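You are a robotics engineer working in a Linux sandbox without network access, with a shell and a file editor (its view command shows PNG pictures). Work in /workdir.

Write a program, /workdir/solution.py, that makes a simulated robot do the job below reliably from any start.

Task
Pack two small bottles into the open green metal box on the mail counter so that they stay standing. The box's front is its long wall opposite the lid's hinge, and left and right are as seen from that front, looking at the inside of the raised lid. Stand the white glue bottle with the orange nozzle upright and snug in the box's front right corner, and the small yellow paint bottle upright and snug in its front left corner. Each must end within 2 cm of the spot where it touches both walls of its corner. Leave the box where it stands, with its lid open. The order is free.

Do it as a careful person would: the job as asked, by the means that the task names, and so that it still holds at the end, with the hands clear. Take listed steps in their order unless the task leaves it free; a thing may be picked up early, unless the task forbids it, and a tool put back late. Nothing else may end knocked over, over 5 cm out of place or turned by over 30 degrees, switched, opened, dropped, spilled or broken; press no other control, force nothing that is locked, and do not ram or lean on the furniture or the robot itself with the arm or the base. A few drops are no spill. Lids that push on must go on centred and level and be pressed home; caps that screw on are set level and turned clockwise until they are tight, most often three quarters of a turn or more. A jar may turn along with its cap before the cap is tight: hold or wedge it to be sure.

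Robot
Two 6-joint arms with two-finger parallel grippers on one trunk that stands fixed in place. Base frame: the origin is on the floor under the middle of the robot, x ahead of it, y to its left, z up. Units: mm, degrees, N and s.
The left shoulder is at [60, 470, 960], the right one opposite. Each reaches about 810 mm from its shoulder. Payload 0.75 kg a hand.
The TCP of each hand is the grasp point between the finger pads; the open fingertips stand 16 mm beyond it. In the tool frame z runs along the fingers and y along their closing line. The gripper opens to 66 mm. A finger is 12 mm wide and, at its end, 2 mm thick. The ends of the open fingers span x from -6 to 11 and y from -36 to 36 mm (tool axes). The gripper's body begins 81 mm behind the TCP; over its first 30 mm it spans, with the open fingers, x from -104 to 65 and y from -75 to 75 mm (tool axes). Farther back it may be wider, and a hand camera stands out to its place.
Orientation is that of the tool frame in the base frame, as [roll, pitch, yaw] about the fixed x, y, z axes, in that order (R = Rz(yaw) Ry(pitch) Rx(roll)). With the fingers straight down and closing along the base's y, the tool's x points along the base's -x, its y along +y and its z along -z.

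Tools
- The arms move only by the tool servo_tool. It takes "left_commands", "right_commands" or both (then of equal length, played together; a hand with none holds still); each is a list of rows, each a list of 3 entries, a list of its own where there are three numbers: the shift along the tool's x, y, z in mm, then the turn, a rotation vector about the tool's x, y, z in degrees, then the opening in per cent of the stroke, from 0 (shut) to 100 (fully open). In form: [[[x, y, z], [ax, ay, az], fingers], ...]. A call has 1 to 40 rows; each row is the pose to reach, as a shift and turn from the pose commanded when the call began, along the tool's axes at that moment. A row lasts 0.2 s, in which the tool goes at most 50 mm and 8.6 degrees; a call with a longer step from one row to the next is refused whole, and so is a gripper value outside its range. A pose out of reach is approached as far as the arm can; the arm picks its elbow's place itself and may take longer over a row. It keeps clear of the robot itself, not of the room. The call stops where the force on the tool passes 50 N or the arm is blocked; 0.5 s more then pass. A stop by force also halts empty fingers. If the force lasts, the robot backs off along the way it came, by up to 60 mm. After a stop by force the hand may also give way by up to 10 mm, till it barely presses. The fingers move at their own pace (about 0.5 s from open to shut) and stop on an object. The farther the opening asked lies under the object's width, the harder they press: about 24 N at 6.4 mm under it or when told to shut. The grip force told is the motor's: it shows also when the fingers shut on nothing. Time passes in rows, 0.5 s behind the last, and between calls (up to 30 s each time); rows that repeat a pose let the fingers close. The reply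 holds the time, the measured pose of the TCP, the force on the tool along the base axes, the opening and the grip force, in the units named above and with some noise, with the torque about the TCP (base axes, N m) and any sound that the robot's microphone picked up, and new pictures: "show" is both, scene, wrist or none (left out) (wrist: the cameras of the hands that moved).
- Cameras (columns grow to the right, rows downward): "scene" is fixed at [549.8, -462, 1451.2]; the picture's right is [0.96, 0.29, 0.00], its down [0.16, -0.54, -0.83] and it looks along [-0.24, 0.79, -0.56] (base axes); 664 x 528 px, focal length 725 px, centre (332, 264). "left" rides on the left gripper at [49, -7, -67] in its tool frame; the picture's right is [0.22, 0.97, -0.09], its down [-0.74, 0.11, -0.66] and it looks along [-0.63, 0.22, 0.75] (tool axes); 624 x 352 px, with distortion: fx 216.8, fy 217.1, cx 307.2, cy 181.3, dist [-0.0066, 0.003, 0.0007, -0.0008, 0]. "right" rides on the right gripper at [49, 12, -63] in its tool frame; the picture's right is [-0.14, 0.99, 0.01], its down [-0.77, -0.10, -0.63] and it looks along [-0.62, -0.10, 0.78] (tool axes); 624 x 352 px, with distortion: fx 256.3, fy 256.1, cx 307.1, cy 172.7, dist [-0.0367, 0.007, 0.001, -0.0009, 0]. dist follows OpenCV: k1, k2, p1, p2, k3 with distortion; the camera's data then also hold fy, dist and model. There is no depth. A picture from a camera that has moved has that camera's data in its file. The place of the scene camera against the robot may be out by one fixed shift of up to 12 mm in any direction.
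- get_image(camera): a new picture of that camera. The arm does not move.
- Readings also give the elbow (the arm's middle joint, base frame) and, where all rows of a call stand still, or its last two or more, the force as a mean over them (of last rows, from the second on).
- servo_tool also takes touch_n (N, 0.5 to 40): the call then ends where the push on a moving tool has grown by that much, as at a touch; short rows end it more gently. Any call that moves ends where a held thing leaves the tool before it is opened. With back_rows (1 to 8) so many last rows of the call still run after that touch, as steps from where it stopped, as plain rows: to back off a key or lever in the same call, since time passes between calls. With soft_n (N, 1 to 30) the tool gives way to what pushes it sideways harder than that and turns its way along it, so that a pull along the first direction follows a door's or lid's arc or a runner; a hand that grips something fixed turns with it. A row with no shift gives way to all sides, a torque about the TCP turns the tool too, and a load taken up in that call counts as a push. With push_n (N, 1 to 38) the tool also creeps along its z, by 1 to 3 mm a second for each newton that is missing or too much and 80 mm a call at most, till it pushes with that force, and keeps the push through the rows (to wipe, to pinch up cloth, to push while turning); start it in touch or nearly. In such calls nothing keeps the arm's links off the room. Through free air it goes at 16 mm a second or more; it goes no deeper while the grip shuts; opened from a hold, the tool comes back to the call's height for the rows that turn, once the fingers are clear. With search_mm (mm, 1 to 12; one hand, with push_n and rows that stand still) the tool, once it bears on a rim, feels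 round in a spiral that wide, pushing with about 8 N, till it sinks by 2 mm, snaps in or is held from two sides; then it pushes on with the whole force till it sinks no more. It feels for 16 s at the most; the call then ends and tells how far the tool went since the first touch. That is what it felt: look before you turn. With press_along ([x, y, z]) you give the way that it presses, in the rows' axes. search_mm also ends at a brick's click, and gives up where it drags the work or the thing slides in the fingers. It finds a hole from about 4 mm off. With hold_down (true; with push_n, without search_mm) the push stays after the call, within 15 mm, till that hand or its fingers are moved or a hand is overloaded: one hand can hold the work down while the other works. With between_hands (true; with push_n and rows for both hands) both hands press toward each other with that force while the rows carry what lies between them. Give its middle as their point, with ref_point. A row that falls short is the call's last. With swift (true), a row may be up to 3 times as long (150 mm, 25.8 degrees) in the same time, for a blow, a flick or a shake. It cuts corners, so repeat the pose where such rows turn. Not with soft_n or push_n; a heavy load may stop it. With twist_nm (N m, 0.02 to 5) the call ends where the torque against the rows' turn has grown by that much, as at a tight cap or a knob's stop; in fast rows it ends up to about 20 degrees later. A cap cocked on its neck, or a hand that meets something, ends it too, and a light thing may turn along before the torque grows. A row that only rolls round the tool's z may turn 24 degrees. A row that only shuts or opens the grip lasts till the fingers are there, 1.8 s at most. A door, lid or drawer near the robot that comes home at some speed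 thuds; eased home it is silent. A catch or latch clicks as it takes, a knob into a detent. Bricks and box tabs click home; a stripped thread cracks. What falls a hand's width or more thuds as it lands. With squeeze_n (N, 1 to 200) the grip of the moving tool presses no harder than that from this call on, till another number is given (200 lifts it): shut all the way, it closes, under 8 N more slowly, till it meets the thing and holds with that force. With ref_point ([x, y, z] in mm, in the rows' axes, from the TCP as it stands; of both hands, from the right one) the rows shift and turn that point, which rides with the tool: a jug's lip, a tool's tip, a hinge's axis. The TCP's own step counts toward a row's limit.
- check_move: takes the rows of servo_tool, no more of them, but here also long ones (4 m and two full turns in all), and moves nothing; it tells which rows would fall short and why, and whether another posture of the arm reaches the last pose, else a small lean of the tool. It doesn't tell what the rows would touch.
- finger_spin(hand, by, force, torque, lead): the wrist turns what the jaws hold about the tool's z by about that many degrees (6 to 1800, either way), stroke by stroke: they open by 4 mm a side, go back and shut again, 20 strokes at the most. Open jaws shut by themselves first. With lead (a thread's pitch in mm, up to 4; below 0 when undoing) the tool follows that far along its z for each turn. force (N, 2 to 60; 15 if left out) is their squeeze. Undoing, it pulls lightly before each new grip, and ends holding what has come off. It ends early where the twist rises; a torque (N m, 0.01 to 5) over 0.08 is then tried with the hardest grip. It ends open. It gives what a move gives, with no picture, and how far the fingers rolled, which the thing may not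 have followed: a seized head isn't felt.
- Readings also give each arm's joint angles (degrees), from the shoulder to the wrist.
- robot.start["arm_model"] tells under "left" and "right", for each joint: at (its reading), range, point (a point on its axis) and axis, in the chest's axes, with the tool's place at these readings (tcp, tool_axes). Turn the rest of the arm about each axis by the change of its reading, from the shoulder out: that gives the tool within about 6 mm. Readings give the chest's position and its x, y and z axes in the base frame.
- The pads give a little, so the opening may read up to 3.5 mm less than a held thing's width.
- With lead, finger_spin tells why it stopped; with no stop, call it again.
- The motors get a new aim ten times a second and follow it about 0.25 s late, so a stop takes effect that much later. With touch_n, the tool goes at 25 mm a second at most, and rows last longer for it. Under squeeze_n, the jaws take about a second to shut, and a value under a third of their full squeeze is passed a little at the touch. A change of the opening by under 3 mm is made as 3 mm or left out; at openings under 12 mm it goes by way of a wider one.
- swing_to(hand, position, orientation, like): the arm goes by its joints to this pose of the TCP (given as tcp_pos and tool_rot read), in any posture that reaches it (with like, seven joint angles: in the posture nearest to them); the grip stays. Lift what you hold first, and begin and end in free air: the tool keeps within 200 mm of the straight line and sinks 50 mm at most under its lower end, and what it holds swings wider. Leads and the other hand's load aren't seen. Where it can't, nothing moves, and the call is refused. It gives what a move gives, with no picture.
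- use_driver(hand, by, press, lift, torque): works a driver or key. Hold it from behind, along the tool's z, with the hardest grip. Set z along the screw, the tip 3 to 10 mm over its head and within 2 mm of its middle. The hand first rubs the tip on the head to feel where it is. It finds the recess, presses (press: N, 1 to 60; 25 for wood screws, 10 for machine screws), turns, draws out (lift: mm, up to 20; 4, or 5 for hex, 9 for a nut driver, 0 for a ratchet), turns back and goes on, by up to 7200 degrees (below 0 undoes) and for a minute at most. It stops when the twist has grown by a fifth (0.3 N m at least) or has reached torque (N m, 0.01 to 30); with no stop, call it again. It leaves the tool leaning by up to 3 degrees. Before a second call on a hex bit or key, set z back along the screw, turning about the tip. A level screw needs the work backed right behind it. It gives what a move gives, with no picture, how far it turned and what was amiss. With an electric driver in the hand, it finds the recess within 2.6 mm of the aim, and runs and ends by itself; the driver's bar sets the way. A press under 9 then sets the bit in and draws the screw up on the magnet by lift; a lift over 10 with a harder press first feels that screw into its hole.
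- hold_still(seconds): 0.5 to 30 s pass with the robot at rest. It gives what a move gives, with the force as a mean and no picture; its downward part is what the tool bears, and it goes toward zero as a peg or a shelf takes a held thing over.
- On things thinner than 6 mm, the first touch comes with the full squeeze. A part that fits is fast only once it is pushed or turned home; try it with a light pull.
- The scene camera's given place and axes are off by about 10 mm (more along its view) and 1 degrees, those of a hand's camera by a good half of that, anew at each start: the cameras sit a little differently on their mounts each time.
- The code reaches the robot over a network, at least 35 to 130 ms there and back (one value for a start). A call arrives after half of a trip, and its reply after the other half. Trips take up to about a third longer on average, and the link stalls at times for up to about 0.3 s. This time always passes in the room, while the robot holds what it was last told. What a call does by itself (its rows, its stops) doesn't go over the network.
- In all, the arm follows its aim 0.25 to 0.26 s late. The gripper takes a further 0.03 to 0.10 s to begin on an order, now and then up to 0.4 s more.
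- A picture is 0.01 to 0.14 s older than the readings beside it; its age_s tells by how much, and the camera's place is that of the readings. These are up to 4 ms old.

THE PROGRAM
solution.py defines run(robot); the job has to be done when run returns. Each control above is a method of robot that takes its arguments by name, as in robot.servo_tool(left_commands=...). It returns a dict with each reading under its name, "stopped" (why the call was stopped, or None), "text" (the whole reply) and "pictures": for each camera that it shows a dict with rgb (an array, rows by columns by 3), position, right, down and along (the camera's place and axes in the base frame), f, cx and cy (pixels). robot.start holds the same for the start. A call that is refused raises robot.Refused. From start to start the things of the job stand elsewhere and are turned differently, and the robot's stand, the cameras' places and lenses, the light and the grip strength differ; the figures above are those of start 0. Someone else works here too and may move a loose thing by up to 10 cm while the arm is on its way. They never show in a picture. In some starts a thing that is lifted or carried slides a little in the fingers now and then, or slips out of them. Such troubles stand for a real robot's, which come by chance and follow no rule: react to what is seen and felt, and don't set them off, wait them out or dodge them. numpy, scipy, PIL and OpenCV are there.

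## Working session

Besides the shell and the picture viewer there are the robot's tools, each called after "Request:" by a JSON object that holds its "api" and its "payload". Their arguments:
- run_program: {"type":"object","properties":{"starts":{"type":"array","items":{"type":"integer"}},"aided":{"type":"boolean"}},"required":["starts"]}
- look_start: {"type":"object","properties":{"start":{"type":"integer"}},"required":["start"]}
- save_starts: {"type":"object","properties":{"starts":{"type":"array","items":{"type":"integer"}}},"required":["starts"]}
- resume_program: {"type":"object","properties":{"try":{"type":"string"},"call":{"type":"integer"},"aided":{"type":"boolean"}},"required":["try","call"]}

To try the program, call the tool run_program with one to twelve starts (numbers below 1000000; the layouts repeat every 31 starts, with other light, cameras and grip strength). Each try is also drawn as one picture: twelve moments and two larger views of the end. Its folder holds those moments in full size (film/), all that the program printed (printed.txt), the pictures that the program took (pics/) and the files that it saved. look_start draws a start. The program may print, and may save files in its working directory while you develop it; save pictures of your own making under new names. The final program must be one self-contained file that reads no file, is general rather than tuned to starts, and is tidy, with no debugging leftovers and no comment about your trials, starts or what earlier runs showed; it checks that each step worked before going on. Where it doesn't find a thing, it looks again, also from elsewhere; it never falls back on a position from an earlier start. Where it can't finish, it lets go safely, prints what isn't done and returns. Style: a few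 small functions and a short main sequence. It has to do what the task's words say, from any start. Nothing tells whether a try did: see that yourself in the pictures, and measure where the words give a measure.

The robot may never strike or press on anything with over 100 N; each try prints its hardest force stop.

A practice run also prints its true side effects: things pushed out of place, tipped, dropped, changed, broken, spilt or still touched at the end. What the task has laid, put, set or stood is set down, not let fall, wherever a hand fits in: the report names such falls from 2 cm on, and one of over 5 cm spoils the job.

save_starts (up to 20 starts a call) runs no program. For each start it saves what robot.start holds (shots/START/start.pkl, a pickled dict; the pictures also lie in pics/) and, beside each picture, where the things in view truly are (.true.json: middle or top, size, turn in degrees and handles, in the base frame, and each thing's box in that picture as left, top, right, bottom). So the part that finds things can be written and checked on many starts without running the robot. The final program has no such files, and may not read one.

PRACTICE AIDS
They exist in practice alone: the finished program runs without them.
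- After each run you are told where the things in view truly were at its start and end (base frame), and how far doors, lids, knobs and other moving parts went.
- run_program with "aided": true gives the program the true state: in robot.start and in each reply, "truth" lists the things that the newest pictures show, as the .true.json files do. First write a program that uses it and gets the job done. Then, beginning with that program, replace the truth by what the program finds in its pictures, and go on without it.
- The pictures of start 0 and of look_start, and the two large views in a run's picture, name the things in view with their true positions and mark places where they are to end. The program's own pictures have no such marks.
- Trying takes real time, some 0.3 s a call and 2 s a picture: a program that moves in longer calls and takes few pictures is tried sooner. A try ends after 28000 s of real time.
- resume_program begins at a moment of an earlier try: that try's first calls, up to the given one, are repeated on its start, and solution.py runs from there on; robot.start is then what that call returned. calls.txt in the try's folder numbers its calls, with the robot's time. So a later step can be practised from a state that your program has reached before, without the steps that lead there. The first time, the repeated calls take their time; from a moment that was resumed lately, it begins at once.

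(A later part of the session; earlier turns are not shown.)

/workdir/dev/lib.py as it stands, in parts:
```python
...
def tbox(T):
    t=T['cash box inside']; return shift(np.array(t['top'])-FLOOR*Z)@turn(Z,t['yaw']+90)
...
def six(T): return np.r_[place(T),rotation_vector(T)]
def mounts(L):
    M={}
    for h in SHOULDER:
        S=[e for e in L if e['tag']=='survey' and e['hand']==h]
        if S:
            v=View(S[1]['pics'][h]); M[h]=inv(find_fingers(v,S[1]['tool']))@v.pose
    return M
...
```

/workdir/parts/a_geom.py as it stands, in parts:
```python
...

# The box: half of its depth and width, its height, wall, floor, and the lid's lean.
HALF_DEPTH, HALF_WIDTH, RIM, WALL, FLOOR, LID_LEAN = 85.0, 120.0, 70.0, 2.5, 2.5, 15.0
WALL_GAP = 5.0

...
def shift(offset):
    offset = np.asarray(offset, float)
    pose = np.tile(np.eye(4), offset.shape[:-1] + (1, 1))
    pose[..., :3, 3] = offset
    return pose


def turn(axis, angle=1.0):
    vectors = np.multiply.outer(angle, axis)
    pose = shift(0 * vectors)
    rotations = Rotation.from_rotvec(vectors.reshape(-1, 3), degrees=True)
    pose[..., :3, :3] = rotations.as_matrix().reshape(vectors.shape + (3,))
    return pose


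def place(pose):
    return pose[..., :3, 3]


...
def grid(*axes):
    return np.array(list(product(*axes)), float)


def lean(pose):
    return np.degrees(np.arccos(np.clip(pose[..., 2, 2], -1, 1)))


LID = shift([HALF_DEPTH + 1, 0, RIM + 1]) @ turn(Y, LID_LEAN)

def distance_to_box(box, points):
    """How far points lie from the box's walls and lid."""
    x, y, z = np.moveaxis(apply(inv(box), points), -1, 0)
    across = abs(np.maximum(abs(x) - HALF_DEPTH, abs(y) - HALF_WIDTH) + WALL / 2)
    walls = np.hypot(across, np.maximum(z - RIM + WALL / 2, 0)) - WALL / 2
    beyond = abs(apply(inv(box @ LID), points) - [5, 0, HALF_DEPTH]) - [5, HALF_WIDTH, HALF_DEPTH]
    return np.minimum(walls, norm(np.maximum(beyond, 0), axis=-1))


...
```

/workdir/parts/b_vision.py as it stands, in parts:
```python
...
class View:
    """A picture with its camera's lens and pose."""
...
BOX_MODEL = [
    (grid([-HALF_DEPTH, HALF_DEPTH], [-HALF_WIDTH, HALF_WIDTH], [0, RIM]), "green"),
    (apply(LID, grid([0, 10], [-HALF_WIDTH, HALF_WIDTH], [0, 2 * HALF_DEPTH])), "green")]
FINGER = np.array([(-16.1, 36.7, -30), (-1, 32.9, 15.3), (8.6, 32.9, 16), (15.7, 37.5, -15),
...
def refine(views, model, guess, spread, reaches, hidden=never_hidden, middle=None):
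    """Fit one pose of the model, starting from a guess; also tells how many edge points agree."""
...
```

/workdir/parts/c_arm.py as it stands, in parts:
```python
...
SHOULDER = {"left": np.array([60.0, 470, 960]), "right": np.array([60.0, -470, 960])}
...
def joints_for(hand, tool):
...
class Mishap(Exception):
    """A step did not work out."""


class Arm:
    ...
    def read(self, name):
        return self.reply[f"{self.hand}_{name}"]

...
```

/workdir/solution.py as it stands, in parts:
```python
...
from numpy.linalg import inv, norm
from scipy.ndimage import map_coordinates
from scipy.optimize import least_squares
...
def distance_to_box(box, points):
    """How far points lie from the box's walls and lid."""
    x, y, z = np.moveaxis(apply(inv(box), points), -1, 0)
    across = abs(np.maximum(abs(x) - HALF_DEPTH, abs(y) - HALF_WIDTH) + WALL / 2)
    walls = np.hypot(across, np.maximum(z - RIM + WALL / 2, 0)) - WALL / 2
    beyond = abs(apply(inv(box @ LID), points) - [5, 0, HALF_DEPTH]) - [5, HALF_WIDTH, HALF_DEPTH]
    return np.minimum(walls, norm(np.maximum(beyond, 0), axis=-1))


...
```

```bash
cd /workdir && python3 - <<'EOF'
p='parts/a_geom.py'; s=open(p).read()
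s=s.replace('''# The box: half of its depth and width, its height, wall, floor, and the lid's lean.
HALF_DEPTH, HALF_WIDTH, RIM, WALL, FLOOR, LID_LEAN = 85.0, 120.0, 70.0, 2.5, 2.5, 15.0
''','''HALF_DEPTH, HALF_WIDTH, RIM, WALL, FLOOR = 85.0, 120.0, 70.0, 2.5, 2.5
LID_THICKNESS, LID_HALF_WIDTH, LID_LENGTH, LID_LEAN = 6.5, 121.5, 172.5, 15.0
''')
s=s.replace("LID = shift([HALF_DEPTH + 1, 0, RIM + 1])","LID = shift([HALF_DEPTH + 4, 0, RIM + 3])")
s=s.replace("- [5, 0, HALF_DEPTH]) - [5, HALF_WIDTH, HALF_DEPTH]","- LID_LENGTH / 2 * Z) - [LID_THICKNESS, LID_HALF_WIDTH, LID_LENGTH / 2]")
open(p,'w').write(s)
p='parts/b_vision.py'; s=open(p).read()
s=s.replace("grid([0, 10], [-HALF_WIDTH, HALF_WIDTH], [0, 2 * HALF_DEPTH])","grid([0, LID_THICKNESS], [-LID_HALF_WIDTH, LID_HALF_WIDTH], [0, LID_LENGTH])")
open(p,'w').write(s)
EOF
cat > dev/z2.py <<'EOF'
from lib import *
for d in sorted(glob.glob('runs/005*'))[:-1]:
    L=pickle.load(open(d+'/log.pkl','rb')); print(d[9:]); M=mounts(L)
    for e in sorted(L,key=lambda e:e['hand']):
        h=e['hand']
        if e['tag'] in('survey','post'):
            v=View(e['pics'][h]); v.pose=e['tool']@M[h]; B=tbox(e['truth']); mid=shift(place(e['tool']))
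            box,n=max((refine([v],BOX_MODEL,mid@turn(a)@inv(mid)@B,[8,8,8,3,3,3],(14,10,7,5,3,3),middle=mid) for a in np.r_[[0*Z],4*np.eye(3),-4*np.eye(3)]),key=lambda r:r[1])
            true=B@inv(box)@e['tool']; q=joints_for(h,e['tool'])
            print(' ',h[0],e['tag'][:4],n,'q',*q.round().astype(int),'dq',joints_for(h,true)-q,'tool',*six(inv(e['tool'])@true).round(1))
EOF
time python3 dev/z2.py | sed 's/  */ /g' | head -50
```

```text
start1
 l surv 237 q -37 -66 48 5 101 -34 dq [-1.1 1.1 -2.1 2.6 1.7 1.9] tool -1.4 -0.8 -2.8 -2.3 -0.7 2.4
 l surv 265 q -27 -72 55 0 96 0 dq [-1. -0.3 0.4 2.6 -0.1 2.2] tool 1.3 1.9 -0.6 -2.4 -0.0 2.9
 l surv 186 q -17 -67 49 -6 100 33 dq [-0. -0.6 0.5 2. 0.1 3.6] tool 6.0 3.9 -2.3 -1.6 1.1 3.3
 l post 159 q 4 -25 24 -53 126 114 dq [-0.5 2.8 -5.4 0.3 2.3 -0.3] tool 3.5 1.7 -0.1 1.7 1.1 1.5
start10
 l surv 231 q -35 -65 49 6 99 -34 dq [-0.5 1.3 -2.8 1.9 2.1 -1.7] tool -3.7 0.8 -4.3 -1.8 -0.5 -1.7
 l surv 278 q -26 -70 56 0 95 0 dq [-0.8 -0.7 0.8 2.1 -0.6 -2.2] tool 1.5 1.5 -1.3 -1.9 -0.5 -1.6
 l surv 188 q -16 -66 49 -6 99 33 dq [ 0.8 0.8 -3.5 0.6 4.2 -0.9] tool 7.6 3.8 -12.2 0.1 1.6 -1.6
 l post 131 q -19 -91 110 0 30 0 dq [ 0.5 0.2 -0.8 0.1 1. 1. ] tool -2.7 3.9 -1.3 -0.4 0.3 0.7
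 l post 175 q -34 -84 100 6 33 -10 dq [-0.7 -0.3 0.6 2.3 -0.7 -2.4] tool 0.5 -1.3 -0.4 -0.7 -0.6 0.1
 r surv 222 q 74 -44 45 -35 60 54 dq [ 0.3 -0.2 -0.1 -1.7 0.8 -1.1] tool -3.4 -2.8 -3.5 1.1 -0.9 -2.0
 r surv 225 q 54 -47 46 1 51 0 dq [ 0.6 -1. 2. -2. -1.5 -0.4] tool 2.8 0.8 -0.9 1.2 -0.4 -2.2
 r surv 200 q 34 -45 45 36 60 -55 dq [ 0.3 -1.7 2.6 -0.4 -0.8 -1.9] tool 2.5 5.4 -3.4 0.2 0.5 -1.8
 r post 209 q 44 -52 63 7 34 -9 dq [ 0.3 -0.7 1.2 -1.6 -0.6 -0.8] tool 2.4 0.8 -2.4 0.7 0.0 -2.4
 r post 164 q 52 -44 56 14 17 -16 dq [ 1. -0.8 1.7 -5.5 -1.4 3.6] tool 1.9 6.3 -2.4 0.9 -0.2 -2.2
start13
 l surv 222 q -42 -64 49 10 94 -36 dq [ 1. 0. -0.9 -3.2 0.9 -2.8] tool 2.2 -2.0 -3.5 2.4 2.0 -3.6
 l surv 278 q -30 -71 59 0 88 0 dq [ 1.3 -0.7 0.2 -3.5 -0.1 -2.5] tool 0.7 -2.3 -4.7 3.2 -0.5 -3.8
 l surv 191 q -18 -66 50 -9 93 35 dq [ 1.7 -1. 0.8 -4. -0.6 -1.9] tool 0.1 -1.3 -6.0 2.4 -2.9 -3.3
 l post 171 q -40 -74 92 -2 20 2 dq [ 0.8 -0.4 0.2 -0.1 -0.5 -6. ] tool -2.4 7.2 -2.4 -0.6 -0.7 -6.6
 r surv 219 q 69 -41 38 -28 66 46 dq [ 0. -0.7 0.7 -0.7 0.5 1.1] tool -0.3 -4.4 -3.0 0.8 -0.1 0.8
 r surv 252 q 52 -50 44 1 61 0 dq [ 0.2 -0.1 -0.1 -1.1 1.2 1.4] tool 2.5 -0.9 -2.1 0.9 0.9 0.7
 r surv 223 q 32 -48 44 29 68 -49 dq [ 0. 0. -0.5 -1.1 1.6 1.3] tool 3.5 1.0 -2.0 -0.2 1.5 0.7
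 r post 162 q 37 -68 81 4 36 -7 dq [-0.1 -0.2 -0. -0.4 1.1 0.8] tool 2.7 -1.7 -1.5 0.2 0.9 0.5
start17
 l surv 226 q -29 -66 49 5 100 -33 dq [-1.3 -0.6 0.1 1.4 -1.2 -4. ] tool 0.1 -5.0 -5.4 0.1 -2.2 -3.0
 l surv 272 q -20 -72 55 0 97 0 dq [-0.6 -1.1 0.6 1. -1.4 -3.1] tool -1.3 -0.9 -5.0 -0.8 -1.9 -2.6
 l surv 228 q -9 -67 48 -6 100 33 dq [-0.5 -1.2 1. 1.1 -1.6 -2.9] tool -0.7 -0.0 -4.2 -1.8 -1.0 -2.6
 l post 164 q -14 -94 116 7 23 -9 dq [-1.9 -1.7 1.4 5.6 -1.6 -8.2] tool -2.1 -6.5 -7.0 -0.3 -2.3 -1.7
 l post 157 q -29 -79 96 -6 27 8 dq [-0.6 -1.4 1.1 0.4 -1.7 -2.3] tool -4.6 -4.2 -7.1 0.1 -2.0 -1.5
start21
 l surv 277 q -39 -63 54 12 85 -38 dq [ 0.7 -0.1 -0.6 -1.4 1.5 2.6] tool 1.3 3.8 -2.6 0.4 1.4 1.7
 l surv 315 q -26 -64 50 0 89 0 dq [ 0.7 0.1 -0.7 -1.3 1.4 2.4] tool 2.4 1.1 -3.2 1.2 0.8 1.7
 l surv 222 q -12 -64 54 -13 85 38 dq [ 0.9 0.4 -1.2 -1.4 2. 2.6] tool 2.1 0.4 -4.5 1.5 -0.0 1.8
 l post 187 q -17 -73 91 -5 32 7 dq [ 0.6 0.3 -0.7 -1.5 1.2 2.5] tool -0.2 2.2 0.1 0.5 0.6 0.9
 l post 171 q -35 -65 77 -1 37 1 dq [ 0.5 0.2 -0.2 -1.3 0.4 2.5] tool 1.0 2.4 0.8 0.5 0.4 1.1
 r surv 208 q 64 -42 41 -29 63 48 dq [ 1.4 -0.3 0.8 -4.5 -0.4 5.8] tool -2.6 3.1 -5.6 1.6 -3.1 2.5
 r surv 229 q 47 -51 48 0 58 0 dq [ 1.8 -0.5 1.2 -4.6 -1.2 6.4] tool 0.5 5.2 0.3 2.9 -0.8 2.4
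 r surv 222 q 27 -50 48 30 64 -51 dq [ 0.9 0.3 -1.4 -3.4 1.7 5.1] tool 1.3 2.1 -0.4 0.8 2.6 2.5
 r post 169 q 46 -45 58 -1 22 1 dq [ 1.9 0. 0.5 -7.2 -0.9 9. ] tool 1.1 13.1 0.8 1.0 -0.6 1.1
 r post 195 q 43 -55 65 5 35 -7 dq [ 1.9 -0.4 1.1 -5.5 -1.3 7.4] tool 1.2 9.8 0.5 1.8 -0.4 1.5
start25
 l surv 301 q -42 -62 52 13 86 -37 dq [-0.4 0.9 -1.4 1.6 2.5 4.3] tool 1.1 3.4 -0.2 -2.3 0.7 4.7
 l surv 229 q -28 -63 47 0 91 -1 dq [-0.3 1. -1.8 1.4 2.7 4.4] tool 2.7 2.5 -0.7 -1.3 2.0 4.7
 l surv 216 q -14 -64 52 -12 86 38 dq [ 0.2 1. -1.4 0.8 2.3 5.2] tool 4.7 2.5 0.6 0.5 1.9 5.1
 l post 115 q -23 -81 101 3 23 -4 dq [-0.9 0.7 -0.5 3.6 1.5 1.4] tool 4.8 -1.6 3.2 -0.9 1.7 5.3
 l post 174 q -33 -71 85 1 38 0 dq [-0. 0.9 -1.4 0.9 2.2 4.7] tool 1.8 1.7 2.8 -0.5 1.8 5.4
 r surv 260 q 63 -47 46 -29 63 49 dq [-0. -1. 1.1 0.6 -0.9 0.8] tool -0.1 0.5 -3.7 -1.0 -0.1 1.1
 r surv 199 q 45 -54 51 1 58 -1 dq [ 0.2 -1.2 1.8 0.1 -1.4 1.5] tool 0.9 2.4 -3.5 -0.2 -0.8 1.4
real	0m17.551s
user	0m17.374s
sys	0m0.260s
```

```bash
cd /workdir
mkdir -p old && cp -r parts old/parts1 && python3 - <<'EOF'
import pickle
d=pickle.load(open('shots/0/start.pkl','rb'))
m=d['arm_model']['left']; print(m)
import glob
for s in range(0,31,3):
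    d=pickle.load(open(f'shots/{s}/start.pkl','rb')); print(s,d['left_tcp_pos'],d['right_tcp_pos'],d['pictures']['scene']['position'])
EOF
grep -h MISHAP -A1 runs/005_start34/out.txt; ls runs/005_start34; cat runs/005_start34/calls.txt | head -30
```

```text
{'at': [12.29, -1.74, 0.0, 92.94, -0.07, 89.39, 12.18], 'range': [[-175.0, 175.0], [-104.0, 70.0], [0.0, 0.0], [2.0, 178.0], [-175.0, 175.0], [-105.0, 126.0], [-175.0, 175.0]], 'point': [[60.0, 470.0, -48.1], [60.0, 470.0, 0.0], [60.0, 470.0, 0.0], [109.2, 459.3, 301.7], [304.6, 416.7, 297.5], [402.3, 395.4, 295.4], [401.3, 395.8, 190.7]], 'axis': [[0.0, 0.0, -1.0], [0.2129, 0.9771, 0.0], [0.0, 0.0, 0.0], [0.2129, 0.9771, 0.0], [-0.9769, 0.2129, 0.0209], [0.2129, 0.9771, 0.0012], [0.0098, -0.0034, 0.9999]], 'slides': [False, False, False, False, False, False, False], 'tcp': [400.4, 396.1, 95.7], 'tool_axes': [[-1.0, 0.0012, 0.009], [0.0012, 1.0, 0.0034], [-0.009, 0.0034, -1.0]]}
0 [400.5, 396.1, 1055.8] [288.8, -28.3, 1053.5] [ 549.8 -462.  1451.2]
3 [263.3, 121.4, 1085.3] [328.8, -715.5, 1046.0] [ 476.6  367.5 1818.6]
6 [358.5, 215.4, 1065.9] [283.3, -62.1, 1065.1] [ 607.5 -516.2 1428. ]
9 [283.5, 62.4, 1047.4] [312.0, -166.9, 1108.6] [ 724.5  382.5 1580.9]
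12 [280.0, 76.8, 1050.8] [308.9, -735.6, 1041.3] [ 385.4  376.4 1739. ]
15 [316.2, 159.5, 1050.1] [318.4, -726.4, 1037.7] [ 383.6 -974.  1629.1]
18 [351.6, 227.4, 1056.7] [284.9, -51.6, 1055.4] [ 439.5 1017.8 1688.1]
21 [262.0, 125.5, 1070.6] [313.5, -164.9, 1050.6] [ 811.6  328.1 1660.1]
24 [287.9, 206.4, 1124.8] [278.8, -80.9, 1087.0] [ 390.  -413.  1599.3]
27 [310.2, 172.3, 1056.1] [282.4, -66.4, 1054.5] [ 723.   615.4 1547.8]
30 [327.2, 136.6, 1054.9] [316.5, -159.5, 1055.6] [ 471.9  577.3 1575.2]
  MISHAP stopped in row 7 (left hand): the held thing left the tool; the commanded pose is now the measured one 115.7 [ 541.  -31. 1015.]
   {'name': 'acrylic paint bottle', 'centre': [543.0, -33.0, 910.0], 'size': [35.0, 35.0, 98.0], 'yaw': -177.0, 'tilt': 0, 'foot_top_z': [861.0, 959.0]}
--
  MISHAP stopped in row 8 (right hand): the held thing left the tool; the commanded pose is now the measured one 185.4 [ 578.  -94. 1061.]
   {'name': 'glue bottle', 'centre': [595.0, -19.0, 920.0], 'size': [52.0, 52.0, 140.0], 'yaw': -79.0, 'tilt': 55, 'foot_top_z': [854.0, 987.0]}
calls.txt
film
film.png
log.pkl
out.txt
pics
printed.txt
solution.py
1 5.6 s servo_tool
2 14.2 s servo_tool
3 22.8 s servo_tool
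4 25.6 s servo_tool
5 25.6 s get_image
6 30.8 s servo_tool
7 30.9 s get_image
8 31.0 s get_image
9 35.8 s servo_tool
10 35.9 s get_image
11 42.1 s servo_tool
12 42.2 s get_image
13 42.3 s get_image
14 44.5 s servo_tool
15 44.5 s get_image
16 46.4 s servo_tool
17 46.4 s get_image
18 47.2 s servo_tool
19 48.8 s servo_tool
20 48.9 s get_image
21 55.3 s servo_tool
22 55.4 s get_image
23 55.5 s get_image
24 59.5 s servo_tool
25 59.6 s get_image
26 60.8 s servo_tool
27 61.8 s servo_tool
28 63.0 s servo_tool
29 64.0 s servo_tool
30 65.7 s servo_tool
```

```bash
cd /workdir && cat > parts/a_geom.py <<'EOF'
"""Stand the paint and the glue bottle in the front corners of the open green box.

Lengths are in mm, angles in degrees, and poses are 4 x 4 matrices in the base frame.
The box's frame lies under its middle, with x toward the hinge and y to the left.
A bottle's frame lies in the middle of its base, with z along its axis.
"""
from dataclasses import dataclass
from itertools import product

import cv2
import numpy as np
from numpy.linalg import inv, norm
from scipy.ndimage import map_coordinates
from scipy.spatial.transform import Rotation

X, Y, Z = np.eye(3)


class Mishap(Exception):
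    """A step did not work out."""


# ---------------------------------------------------------------- geometry

def shift(offset):
    offset = np.asarray(offset, float)
    pose = np.tile(np.eye(4), offset.shape[:-1] + (1, 1))
    pose[..., :3, 3] = offset
    return pose


def turn(axis, angle=1.0):
    vectors = np.multiply.outer(angle, axis)
    pose = shift(0 * vectors)
    rotations = Rotation.from_rotvec(vectors.reshape(-1, 3), degrees=True)
    pose[..., :3, :3] = rotations.as_matrix().reshape(vectors.shape + (3,))
    return pose


def place(pose):
    return pose[..., :3, 3]


def rotation_vector(pose):
    return Rotation.from_matrix(pose[..., :3, :3]).as_rotvec(degrees=True)


def apply(pose, points):
    return points @ np.swapaxes(pose[..., :3, :3], -1, -2) + place(pose)[..., None, :]


def unit(vectors):
    return vectors / (norm(vectors, axis=-1, keepdims=True) + 1e-9)


def grid(*axes):
    return np.array(list(product(*axes)), float)


def lean(pose):
    return np.degrees(np.arccos(np.clip(pose[..., 2, 2], -1, 1)))


RING = turn(Z, np.arange(0, 360, 15.0))[:, :3, 0]


# ---------------------------------------------------------------- the box and the bottles

HALF_DEPTH, HALF_WIDTH, RIM, WALL, FLOOR = 85.0, 120.0, 70.0, 2.5, 2.5
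LID_THICKNESS, LID_HALF_WIDTH, LID_LENGTH = 6.5, 121.5, 172.5
LID = shift([HALF_DEPTH + 4, 0, RIM + 3]) @ turn(Y, 15)
UPRIGHT = 14.0      # a free bottle that seems to lean by less than this stands on its base


@dataclass(eq=False)
class Bottle:
    name: str
    side: int       # +1 goes to the left corner, -1 to the right one
    colour: str     # the colour that tells it apart
    mark: float     # the height at which that colour shows best
    grips: list     # heights at which it can be pinched, the best first
    profile: list   # (height, radius, colour from there up)
    pose: np.ndarray = None

    def radius(self, height=0.0):
        return np.interp(height, *zip(*[row[:2] for row in self.profile]))

    @property
    def height(self):
        return self.profile[-1][0]


def the_bottles():
    paint = Bottle("paint bottle", side=+1, colour="yellow", mark=70.0, grips=[89.5, 56.0], profile=[
        (0, 17.5, "yellow"), (17.5, 17.5, "white"), (60.8, 17.5, "yellow"), (69.7, 17.3, "yellow"),
        (81.4, 11.7, "white"), (98, 11.7, None)])
    glue = Bottle("glue bottle", side=-1, colour="orange", mark=108.0, grips=[108.0, 66.0], profile=[
        (0, 26.0, "white"), (85, 26.0, "white"), (100, 11.7, "orange"), (113.8, 11.7, "orange"),
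        (118.3, 5.8, "orange"), (140, 2.9, None)])
    return [paint, glue]


def corner_spot(bottle, gap):
    """The bottle's pose in the box's frame when it stands in its corner, that far from both walls."""
    inset = WALL + bottle.radius() + gap
    return shift([inset - HALF_DEPTH, bottle.side * (HALF_WIDTH - inset), FLOOR])


def distance_to_box(box, points):
    """How far points lie from the box's walls and lid."""
    x, y, z = np.moveaxis(apply(inv(box), points), -1, 0)
    across = abs(np.maximum(abs(x) - HALF_DEPTH, abs(y) - HALF_WIDTH) + WALL / 2)
    walls = np.hypot(across, np.maximum(z - RIM + WALL / 2, 0)) - WALL / 2
    lid_size = np.array([LID_THICKNESS, LID_HALF_WIDTH, LID_LENGTH / 2])
    beyond = abs(apply(inv(box @ LID), points) - lid_size * Z) - lid_size
    return np.minimum(walls, norm(np.maximum(beyond, 0), axis=-1))


def distance_to_bottle(bottle, points):
    x, y, z = np.moveaxis(apply(inv(bottle.pose), points), -1, 0)
    along = np.clip(z, 0, bottle.height)
    return np.hypot(np.maximum(np.hypot(x, y) - bottle.radius(along), 0), z - along)


EOF
cat > parts/b_vision.py <<'EOF'
# ---------------------------------------------------------------- vision

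def ramp(values, zero, one):
    return np.clip((values - zero) / (one - zero), 0, 1)


def sample(image, pixels, outside=0.0):
    return map_coordinates(image, [pixels[..., 1], pixels[..., 0]], order=1, cval=outside)


def colour_maps(rgb):
    """How well each pixel fits each colour (0 to 1), once the picture's cast is taken out."""
    red, green, blue = np.moveaxis(np.log(rgb + 8), -1, 0)
    redness, yellowness, light = red - green, green - blue, rgb.mean(axis=-1)
    for reach in (0.3, 0.2, 0.12):
        grey = (np.hypot(redness, yellowness) < reach) & (light > 50) & (rgb.max(axis=-1) < 250)
        if grey.sum() > 500:
            redness -= np.median(redness[grey])
            yellowness -= np.median(yellowness[grey])
    chroma, hue = np.hypot(redness, yellowness), np.degrees(np.arctan2(yellowness, redness))
    return {
        "green": ramp(0.3 * np.minimum(yellowness, 0.35) - redness, 0.05, 0.16)
        * ramp(yellowness, -0.06, 0.04) * ramp(yellowness, 0.8, 0.6),
        "orange": ramp(redness - 0.2 * np.minimum(yellowness, 0.5), 0.33, 0.48) * ramp(yellowness, -0.15, -0.05),
        "yellow": ramp(yellowness, 0.35, 0.6) * ramp(hue, 65, 73) * ramp(hue, 110, 100),
        "wood": ramp(chroma, 0.2, 0.35) * ramp(hue, 25, 35) * ramp(hue, 82, 74),
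        "white": ramp(chroma, 0.48, 0.25) * ramp(light, 45, 80),
        "dark": ramp(light, 100, 60) * ramp(chroma, 0.45, 0.25),
    }


class View:
    """A picture with its camera's lens and pose, its colours and its edges."""

    def __init__(self, picture):
        self.lens = picture
        self.pose = shift(picture["position"])
        axes = np.transpose([picture["right"], picture["down"], picture["along"]])
        self.pose[:3, :3] = Rotation.from_matrix(axes).as_matrix()
        rgb = cv2.GaussianBlur(np.float32(picture["rgb"]), (0, 0), 0.7)
        down, right = np.gradient(rgb, axis=(0, 1))
        self.colours = colour_maps(rgb)
        self.slope = 2 * np.sqrt((right**2 + down**2).sum(axis=-1))
        self.grain = gaussian_filter(((right + 1j * down)**2).sum(axis=-1), 1.0)    # twice an edge's angle
        self.clear = np.ones_like(self.slope)

    def pixels(self, points):
        """Where points of the camera's frame show in the picture."""
        lens = self.lens
        k1, k2, p1, p2, _ = lens.get("dist", np.zeros(5))
        x, y = np.moveaxis(points[..., :2] / np.maximum(points[..., 2:], 1), -1, 0)
        square = np.minimum(x * x + y * y, 3)
        scale = 1 + k1 * square + k2 * square**2
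        u = x * scale + 2 * p1 * x * y + p2 * (square + 2 * x * x)
        v = y * scale + 2 * p2 * x * y + p1 * (square + 2 * y * y)
        return np.stack([lens["f"] * u + lens["cx"], lens.get("fy", lens["f"]) * v + lens["cy"]], axis=-1)

    def shows(self, colour, points, unseen=0.0):
        return sample(self.colours[colour], self.pixels(apply(inv(self.pose), points)), unseen)

    def outline(self, corners):
        """Points round a convex part (camera frame), and their outward normals in the picture."""
        flat = corners[:, :2] / np.maximum(corners[:, 2:], 1)
        hull = corners[cv2.convexHull(np.float32(flat), returnPoints=False)[:, 0]]
        hull = np.r_[hull, hull[:1]]
        run = np.r_[0, np.cumsum(norm(np.diff(hull, axis=0), axis=1))]
        at = np.linspace(0, run[-1], int(np.clip(run[-1] / 2, 40, 200)), endpoint=False)
        points, ahead = (np.transpose([np.interp(at + step, run, axis) for axis in hull.T]) for step in (0, 0.01))
        along = unit(self.pixels(ahead) - self.pixels(points))
        return points, np.c_[along[:, 1], -along[:, 0]]

    def cover(self, model, pose):
        """Take no edges from where this model shows."""
        for corners, _ in model:
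            points, _ = self.outline(apply(inv(self.pose) @ pose, corners))
            cv2.fillPoly(self.clear, [np.int32(self.pixels(points))], 0)


# A model is a list of convex parts: (corners, colour).
BOX_MODEL = [
    (grid([-HALF_DEPTH, HALF_DEPTH], [-HALF_WIDTH, HALF_WIDTH], [0, RIM]), "green"),
    (apply(LID, grid([0, LID_THICKNESS], [-LID_HALF_WIDTH, LID_HALF_WIDTH], [0, LID_LENGTH])), "green")]


def fingers_model(gap, length):
    tip = np.array([(-1, 0, 15.3), (-1, 2, 15.3), (8.6, 0, 16), (8.6, 2, 16)])
    flare = np.array([(-0.333, 0.084, -1), (-0.333, 0.084, -1), (0.229, 0.148, -1), (0.229, 0.348, -1)])
    finger = np.r_[tip, tip + length * flare] + gap / 2 * Y
    return [(finger * [1, side, 1], "dark") for side in (-1, 1)]


def bottle_model(bottle):
    return [(np.r_[low[1] * RING + low[0] * Z, high[1] * RING + high[0] * Z], low[2])
            for low, high in zip(bottle.profile, bottle.profile[1:])]


def match_edges(view, model, pose, reach, hidden):
    """Pair the model's outline points with the nearby pixels at which their colour ends."""
    to_camera, found = inv(view.pose) @ pose, []
    steps = np.arange(-reach - 3, reach + 4)
    for corners, colour in model:
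        points, normals = view.outline(apply(to_camera, corners))
        lines = view.pixels(points)[:, None] + steps[:, None] * normals[:, None]
        fits, slope, grain, clear = (sample(image, lines)
                                     for image in (view.colours[colour], view.slope, view.grain, view.clear))
        ends = (fits[:, :-6] + fits[:, 1:-5] - fits[:, 5:-1] - fits[:, 6:]) / 2 * clear[:, :-6] * clear[:, 6:]
        askew = abs(np.angle(grain * (normals @ [[1], [-1j]])**2, deg=True)) / 2
        sharp = ramp(askew, 21, 13) * np.sqrt(slope) * (1 - 0.3 * abs(steps) / reach)
        score = ramp(ends, 0.3, 0.6) * sharp[:, 3:-3]
        row, best = np.arange(len(points)), score.argmax(axis=1) + 3
        before, peak, after = (slope[row, best + step] for step in (-1, 0, 1))
        fine = np.clip((after - before) / np.maximum(4 * peak - 2 * before - 2 * after, 1e-3), -1, 1)
        keep = score.max(axis=1) > 1.5
        if hidden:
            keep &= ~hidden(view, apply(view.pose, points), pose)
        found.append(np.c_[apply(inv(to_camera), points), lines[row, best] + fine[:, None] * normals, normals][keep])
    return np.split(np.concatenate(found), [3, 5], axis=1)


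def fit(views, model, pose_for, spread, reaches, hidden=None, start=0.0):
    """Lay a model on the edges in the views, looking for them within fewer and fewer pixels.

    pose_for(values) gives the model's pose, and spread how far from zero each value is likely to be.
    Returns the fit's merit (about how many edge points agree) and the best values.
    """
    def misses(scaled):
        pose = pose_for(scaled * spread)
        return np.concatenate([((view.pixels(apply(inv(view.pose) @ pose, points)) - pixels) * normals).sum(axis=1)
                               for view, (points, pixels, normals) in zip(views, matches)])

    scaled, each = start + np.zeros(len(spread)), np.eye(len(spread))
    for reach in reaches:
        matches = [match_edges(view, model, pose_for(scaled * spread), reach, hidden) for view in views]
        for width in reach * np.array([0.6, 0.35, 0.2]):
            miss = misses(scaled)
            slopes = np.array([misses(scaled + 1e-3 * step) - miss for step in each]) / 1e-3
            weighted = slopes * 0.2 / (1 + (miss / width)**2)**2
            scaled -= np.linalg.solve(weighted @ slopes.T + each, weighted @ miss + scaled)
    return (abs(misses(scaled)) < 1.2).sum() - scaled @ scaled, scaled * spread


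def refine(views, model, guess, spread, reaches, hidden=None):
    """Fit the model by shifting it and turning it about its middle; returns the merit and the pose."""
    middle = apply(guess, np.concatenate([corners for corners, _ in model])).mean(axis=0)

    def pose_for(values):
        return shift(middle + values[:3]) @ turn(values[3:]) @ shift(-middle) @ guess

    merit, values = fit(views, model, pose_for, spread, reaches, hidden)
    return merit, pose_for(values)


def best_of(results, enough):
    """Of (merit, thing) pairs, the best thing; None if its merit is not enough."""
    return max([(enough, None), *results], key=lambda result: result[0])[1]


def distinct_best(poses, scores, apart, count):
    """The best-scoring poses, no two of them alike."""
    marks, chosen = apply(poses, 100 * np.eye(3)), []
    while len(chosen) < count and scores.max(initial=0) > 0:
        chosen.append(scores.argmax())
        scores = scores * (norm(marks - marks[chosen[-1]], axis=-1).max(axis=-1) > apart)
    return poses[chosen]


def box_guesses(view, height):
    """Poses of the box, over all that the arms can reach, that cover the most green in the view."""
    face = grid(np.linspace(-1, 1, 5), np.linspace(-1, 1, 7), [0]) * [HALF_DEPTH - 4, HALF_WIDTH - 4, 0]
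    surface = np.r_[face + 4 * Z, face + (RIM - 4) * Z, apply(LID, face[:, ::-1] + LID_LENGTH / 2 * Z)]
    places = grid(np.arange(330, 820, 12), np.arange(-450, 600, 12), [height])
    places = places[view.shows("green", places[:, None] + surface[::4]).mean(axis=1) > 0.2]
    poses = (shift(places)[:, None] @ turn(Z, np.arange(-30, 31, 5.0))).reshape(-1, 4, 4)
    points = apply(poses, surface)
    cover = (view.shows("green", points, unseen=0.5) - 0.45) / norm(points - place(view.pose), axis=-1)**2
    return distinct_best(poses, cover.sum(axis=1), apart=22, count=16)


def find_box(view, guesses, spread, enough=70):
    return best_of((refine([view], BOX_MODEL, guess, spread, (16, 12, 8, 5, 3, 3)) for guess in guesses), enough)


def find_tool(view, tool, gap):
    """The tool's pose as its open fingers show it in the hand's own view; or None."""
    guesses = tool @ shift(grid([-10, -5, 0, 5, 10], [-7, 0, 7], [-4, 4]))
    return best_of((refine([view], fingers_model(gap, 36), guess, [8, 8, 8, 0.4, 0.4, 0.4], (14, 8, 5, 3, 3))
                    for guess in guesses), enough=45)


def behind_box(view, box, points):
    """Which points the box's walls or lid hide from the camera."""
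    hidden = np.zeros(points.shape[:-1], bool)
    sheets = [(LID, LID_HALF_WIDTH, LID_LENGTH)]
    for angle, out, half in ((0, HALF_DEPTH, HALF_WIDTH), (90, HALF_WIDTH, HALF_DEPTH)):
        sheets += [(turn(Z, angle) @ shift(side * out * X), half, RIM) for side in (-1, 1)]
    for sheet, half, height in sheets:
        eye, there = place(inv(box @ sheet) @ view.pose), apply(inv(box @ sheet), points)
        crossing = there + (eye - there) * there[..., :1] / (there[..., :1] - eye[0] + 1e-9)
        hidden |= ((there[..., 0] * eye[0] < 0) & (abs(crossing[..., 1]) < half)
                   & (crossing[..., 2] > 0) & (crossing[..., 2] < height))
    return hidden


def likeness(view, box, bottle, poses):
    """How much the view looks as if the bottle had each pose: up to 1, and 0 where it can't tell."""
    heights = np.arange(5, bottle.height - 2, 7.0)
    colours = np.array([[colour for z, _, colour in bottle.profile if z <= height][-1] for height in heights])
    middles, axis = apply(poses, np.outer(heights, Z)), poses[:, None, :3, 2]
    side = unit(np.cross(axis, place(view.pose) - middles))
    front, radius = np.cross(side, axis), bottle.radius(heights)[:, None]
    on = np.array([middles + radius * (u * side + v * front) for u, v in ((-0.7, 0.7), (0, 1), (0.7, 0.7))])
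    off = np.array([middles + u * (1.1 * radius + 3) * side for u in (-1, 1)])
    score = 0
    for colour, weight in ((bottle.colour, 1.2), ("white", 0.6)):
        inner, outer = on[:, :, colours == colour], off[:, :, colours == colour]
        fits, beside = view.shows(colour, inner), view.shows(colour, outer).mean(axis=0)
        seen = ~behind_box(view, box, inner) * np.maximum(1 - view.shows("dark", inner, unseen=1), fits)
        score += weight * (seen * (fits * (1 - 0.6 * beside) - 0.4)).mean(axis=(0, 2))
    return score


def find_bottle(views, box, bottle, poses, spread, enough):
    """The bottle's pose, fitted from the likeliest of the given ones; None if it isn't seen."""
    def score(candidates):
        return sum(likeness(view, box, bottle, candidates) for view in views) - 0.2 * (lean(candidates) > UPRIGHT)

    def hidden(view, points, pose):
        sight = points + unit(place(view.pose) - points) * np.array([4, 10, 20, 35])[:, None, None]
        x, y, z = np.moveaxis(apply(inv(pose), sight), -1, 0)
        in_itself = (np.hypot(x, y) < bottle.radius(z) - 1) & (z > 0) & (z < bottle.height)
        return in_itself.any(axis=0) | behind_box(view, box, points - 3 * Z)

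    def fitted(guess):
        scale = max(view.lens["f"] / norm(place(guess) - place(view.pose)) for view in views)
        reaches = [max(2, round(scale * length)) for length in (6, 4, 3, 2, 1.5)]
        merit, pose = refine(views, bottle_model(bottle), guess, spread, reaches, hidden)
        return score(pose[None])[0] + merit / 300, pose

    return best_of(map(fitted, distinct_best(poses, score(poses), apart=12, count=6)), enough)


def poses_on_counter(views, box, bottle):
    """Poses, standing, leaning or lying in and round the box, that put the bottle's colour where it shows."""
    marks = apply(box, grid(np.arange(-130, 200, 5), np.arange(-560, 260, 5), [1]))
    poses = []
    for angle in (0, 25, 40, 55, 70, 90):
        rise = bottle.mark * np.cos(np.radians(angle)) + bottle.radius() * np.sin(np.radians(angle))
        points = marks + rise * Z
        points = points[sum(view.shows(bottle.colour, points) for view in views) > 0.4]
        turns = turn(Z, np.arange(0, 360, 12.0 if angle else 360)) @ turn(Y, angle) @ shift(-bottle.mark * Z)
        poses.append((shift(points)[:, None] @ turns).reshape(-1, 4, 4))
    return np.concatenate(poses)


EOF
sed -i 's/from scipy.ndimage import map_coordinates/from scipy.ndimage import gaussian_filter, map_coordinates/' parts/a_geom.py
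cat > dev/lib.py <<'EOF'
import sys,json,glob,time,pickle,os
for f in sorted(glob.glob('/workdir/parts/*.py')): exec(compile(open(f).read(),f,'exec'))
np.set_printoptions(suppress=True,precision=1,linewidth=170)
TN={'paint bottle':'acrylic paint bottle','glue bottle':'glue bottle'}
def shot(s):
    T={}
    for f in glob.glob(f'/workdir/shots/{s}/pics/*.true.json'):
        for t in json.load(open(f))['things']: T[t['name']]=t
    return pickle.load(open(f'/workdir/shots/{s}/start.pkl','rb')),T
SHOTS=sorted(int(x) for x in os.listdir('/workdir/shots'))
def tbox(T):
    t=T['cash box inside']; return shift(np.array(t['top'])-FLOOR*Z)@turn(Z,t['yaw']+90)
def draw(im,view,model,pose,k=1,reach=3,hidden=None):
    for c,col in model:
        p,n=view.outline(apply(inv(view.pose)@pose,c))
        for u in view.pixels(p):
            if abs(u).max()<3000: cv2.circle(im,(int((u[0]+.5)*k),int((u[1]+.5)*k)),0,(255,0,255),-1)
    if reach:
        for u in match_edges(view,model,pose,reach,hidden)[1]: cv2.circle(im,(int((u[0]+.5)*k),int((u[1]+.5)*k)),0,(0,255,255),-1)
    return im
def bgr(view,k=1): return cv2.resize(np.ascontiguousarray(view.lens['rgb'][:,:,::-1]),None,fx=k,fy=k)
def tile(ims,n,path='/workdir/dev/v.png'):
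    ims=list(ims)
    while len(ims)%n: ims.append(np.zeros_like(ims[0]))
    cv2.imwrite(path,np.vstack([np.hstack(ims[i:i+n]) for i in range(0,len(ims),n)]))
def six(T): return np.r_[place(T),rotation_vector(T)]
def mounts(L):
    M={}
    for h in SHOULDER:
        S=[e for e in L if e['tag']=='survey' and e['hand']==h]
        if S:
            v=View(S[1]['pics'][h]); M[h]=inv(find_tool(v,S[1]['tool'],S[1]['gap']))@v.pose
    return M
def named(n): return [x for x in the_bottles() if x.name==n][0]
EOF
cat > dev/t_scene.py <<'EOF'
from lib import *
import lib
S=[]
ob=best_of
def spy(results,enough):
    r=list(results); S.append(max([x[0] for x in r],default=0)); return ob(r,enough)
lib.best_of=spy
E=[]
for s in SHOTS:
    d,T=shot(s); v=View(d['pictures']['scene']); t0=time.time(); box=find_box(v,box_guesses(v,860),[20,20,20,1,1,6]); print(s,f'n{S[-1]:.0f}',end=' ')
    if T: print('r',*rotation_vector(inv(tbox(T))@box).round().astype(int),end=' '); v.pose=tbox(T)@inv(box)@v.pose; box=tbox(T)
    for b in the_bottles():
        p=find_bottle([v],box,b,poses_on_counter([v],box,b),[10,10,1,1,1,10],.2)
        if p is None: print('NONE',end=' '); continue
        e=place(p@shift(b.height/2*Z))-T[TN[b.name]]['centre'] if T else 0*Z; E.append(norm(e))
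        print(b.name[0],*e.round().astype(int),f'L{lean(p):.0f} {S[-1]:.1f}',end=' ')
    print('|',end=' ')
print(time.time()-t0,np.percentile(E,[50,75,90,100]))
EOF
time python3 dev/t_scene.py
```

```text
0 n255 r 1 1 1 p 0 -2 2 L0 1.0 g 1 1 1 L0 1.8 | 1 n256 r 1 0 0 p -3 -4 1 L0 1.4 g -1 1 0 L0 1.8 | 2 n286 r 0 0 1 p -2 -2 2 L0 1.3 g 0 0 1 L0 1.6 | 3 n219 r -1 -1 1 p -6 -3 1 L0 1.2 g -4 -3 1 L0 1.5 | 4 n317 r 0 -1 1 p 2 -3 0 L0 0.9 g 3 -5 0 L0 1.3 | 5 n199 r 0 0 0 p 4 -2 1 L0 1.2 g 3 -3 1 L0 1.7 | 6 n272 r 1 1 1 p -2 0 2 L0 1.6 g -1 2 1 L0 1.8 | 7 n231 r 0 1 0 p -3 -10 -30 L90 0.4 g 2 0 2 L0 1.6 | 8 n304 r -1 0 0 p -9 -17 1 L40 0.3 g 2 0 1 L0 1.7 | 9 n181 r 0 0 0 p 3 -2 2 L0 1.3 g 0 -12 2 L0 1.1 | 10 n124 r 0 0 1 NONE g 0 -6 1 L0 1.1 | 11 n288 p 0 0 0 L0 0.8 g 0 0 0 L0 1.2 | 12 n234 r 0 -1 0 p -1 -6 -30 L90 0.3 g 0 -4 1 L0 1.5 | 13 n255 r 1 -1 0 p 3 -10 -30 L90 0.3 g 0 0 2 L0 1.8 | 14 n277 r 0 -1 -2 p 0 -4 2 L0 1.2 g 1 -1 1 L0 1.7 | 15 n261 p 0 0 0 L0 1.5 g 0 0 0 L0 1.9 | 16 n214 r 0 0 0 p 9 -4 -30 L90 0.3 g -1 0 2 L0 1.4 | 17 n295 r -1 0 -2 p 2 -3 1 L0 1.4 g 3 -4 1 L0 1.4 | 18 n284 r 1 0 0 p 3 -2 2 L0 1.4 g 3 -3 1 L0 1.2 | 19 n179 r 0 1 0 p 9 -7 -30 L90 0.3 g -1 -2 1 L1 1.6 | 20 n183 r -1 1 0 p 6 -11 -14 L70 0.5 g -3 4 1 L0 1.3 | 21 n134 r 0 0 -1 NONE g -1 -5 1 L0 1.1 | 22 n283 r 0 1 0 p 1 -7 -30 L90 0.3 g -1 0 1 L0 1.5 | 23 n217 r -1 0 0 p 1 -3 1 L0 1.3 g 0 -12 0 L0 1.1 | 24 n226 r 1 0 1 NONE g -1 -1 1 L0 1.7 | 25 n305 r 0 0 0 NONE g 1 0 0 L0 1.6 | 26 n230 p 0 0 0 L0 1.3 g 0 0 0 L0 1.3 | 27 n269 r 0 0 -1 p 3 -3 2 L0 0.5 g 2 -3 1 L0 1.6 | 28 n251 r 0 0 0 NONE g -1 -10 1 L0 1.3 | 29 n278 r -1 0 -1 p 3 -2 1 L0 0.7 g 3 -4 1 L0 1.3 | 30 n287 r -1 0 0 p 1 -3 2 L0 1.4 g 2 -5 1 L1 1.3 | 31 n266 r 0 0 -1 NONE g 1 0 2 L0 1.7 | 32 n256 r 0 0 1 p -4 -20 0 L40 0.3 g -1 1 0 L0 1.6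 | 33 n276 r 0 0 1 p 0 -2 2 L0 1.2 g 1 0 1 L0 1.4 | 34 n256 r 0 0 -1 p 29 -25 -30 L90 0.3 g 2 -3 1 L0 1.5 | 35 n155 r 0 0 -1 NONE g 4 -3 0 L0 1.4 | 42 n268 p 0 0 0 L0 1.0 g 0 0 0 L0 1.4 | 46 n284 r 0 1 0 p -1 -2 2 L0 1.4 g 0 1 1 L0 1.8 | 62 n185 r 0 1 0 p -24 9 -30 L90 0.3 g 1 -1 1 L1 1.1 | 73 n229 p 0 0 0 L0 0.9 g 0 0 0 L0 1.7 | 1.2595043182373047 [ 3.8  5.4 28.5 48.8]
real	0m51.446s
user	0m49.028s
sys	0m2.495s
```

```bash
cd /workdir && python3 - <<'EOF'
p='parts/b_vision.py'; s=open(p).read()
s=s.replace('''        points = marks + rise * Z
        points = points[sum(view.shows(bottle.colour, points) for view in views) > 0.4]
''','''        patches = marks[:, None] + rise * Z + 0.9 * bottle.radius(bottle.mark) * RING[::3]
        points = marks[sum(view.shows(bottle.colour, patches).mean(axis=1) for view in views) > 0.3] + rise * Z
''')
open(p,'w').write(s)
EOF
/usr/bin/time -v python3 dev/t_scene.py 2>&1 | grep -E "n[0-9]|Maximum res|Elapsed" || time python3 dev/t_scene.py
```

```text
0 n255 r 1 1 1 p 0 -2 1 L0 1.0 g 1 1 1 L0 1.8 | 1 n256 r 1 0 0 p -3 -4 0 L0 1.4 g -1 1 0 L0 1.8 | 2 n286 r 0 0 1 p -1 -2 1 L0 1.3 g 0 0 1 L0 1.6 | 3 n219 r -1 -1 1 p -6 -3 1 L0 1.2 g -4 -3 1 L0 1.5 | 4 n317 r 0 -1 1 p 2 -4 0 L0 0.9 g 3 -5 0 L0 1.3 | 5 n199 r 0 0 0 p 4 -2 1 L0 1.2 g 3 -3 1 L0 1.7 | 6 n272 r 1 1 1 p -2 0 2 L0 1.6 g -1 2 1 L0 1.8 | 7 n231 r 0 1 0 p 1 -3 2 L0 1.2 g 2 0 2 L0 1.6 | 8 n304 r -1 0 0 p 1 -2 2 L0 1.1 g 2 0 1 L0 1.7 | 9 n181 r 0 0 0 p 3 -2 1 L0 1.3 g 0 -12 2 L0 1.1 | 10 n124 r 0 0 1 p -1 -7 1 L0 0.8 g 0 -6 1 L0 1.1 | 11 n288 p 0 0 0 L0 0.8 g 0 0 0 L0 1.2 | 12 n234 r 0 -1 0 p 0 -5 1 L0 0.9 g 0 -4 1 L0 1.5 | 13 n255 r 1 -1 0 p 0 -3 2 L0 1.3 g 0 0 2 L0 1.8 | 14 n277 r 0 -1 -2 p 0 -4 1 L0 1.2 g 1 -1 1 L0 1.7 | 15 n261 p 0 0 0 L0 1.5 g 0 0 0 L0 1.9 | 16 n214 r 0 0 0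 p 0 -3 1 L0 0.9 g -1 0 2 L0 1.4 | 17 n295 r -1 0 -2 p 2 -3 1 L0 1.4 g 3 -4 1 L0 1.4 | 18 n284 r 1 0 0 p 3 -2 2 L0 1.4 g 3 -3 1 L0 1.2 | 19 n179 r 0 1 0 p 0 -3 2 L0 1.1 g -1 -2 1 L1 1.6 | 20 n183 r -1 1 0 p 1 -4 1 L0 1.1 g -3 4 1 L0 1.3 | 21 n134 r 0 0 -1 p -1 -5 1 L0 0.9 g -1 -5 1 L0 1.1 | 22 n283 r 0 1 0 p -2 -2 2 L0 0.9 g -1 0 1 L0 1.5 | 23 n217 r -1 0 0 p 1 -3 0 L0 1.3 g 0 -12 0 L0 1.1 | 24 n226 r 1 0 1 p -3 -3 1 L0 1.3 g -1 -1 1 L0 1.7 | 25 n305 r 0 0 0 p 1 -3 0 L0 0.8 g 1 0 0 L0 1.6 | 26 n230 p 0 0 0 L0 1.3 g 0 0 0 L0 1.3 | 27 n269 r 0 0 -1 p 3 -3 1 L0 0.5 g 2 -3 1 L0 1.6 | 28 n251 r 0 0 0 p 1 -2 1 L0 0.7 g -1 -10 1 L0 1.3 | 29 n278 r -1 0 -1 p 3 -3 1 L0 0.7 g 3 -4 1 L0 1.3 | 30 n287 r -1 0 0 p 1 -4 1 L0 1.4 g 2 -5 1 L1 1.3 | 31 n266 r 0 0 -1 p -1 -3 1 L0 1.2 g 1 0 2 L0 1.7 | 32 n256 r 0 0 1 p -2 -2 1 L0 1.1 g -1 1 0 L0 1.6 | 33 n276 r 0 0 1 p 0 -1 1 L0 1.2 g 1 0 1 L0 1.4 | 34 n256 r 0 0 -1 p 0 -3 1 L0 1.4 g 2 -3 1 L0 1.5 | 35 n155 r 0 0 -1 p 6 -4 0 L0 1.0 g 4 -3 0 L0 1.4 | 42 n268 p 0 0 0 L0 1.0 g 0 0 0 L0 1.4 | 46 n284 r 0 1 0 p -1 -2 1 L0 1.4 g 0 1 1 L0 1.8 | 62 n185 r 0 1 0 p 1 -3 1 L0 1.0 g 1 -1 1 L1 1.1 | 73 n229 p 0 0 0 L0 1.4 g 0 0 0 L0 1.7 | 1.405409812927246 [ 3.2  4.7  5.6 12.1]
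real	0m57.309s
user	0m54.642s
sys	0m2.827s
```

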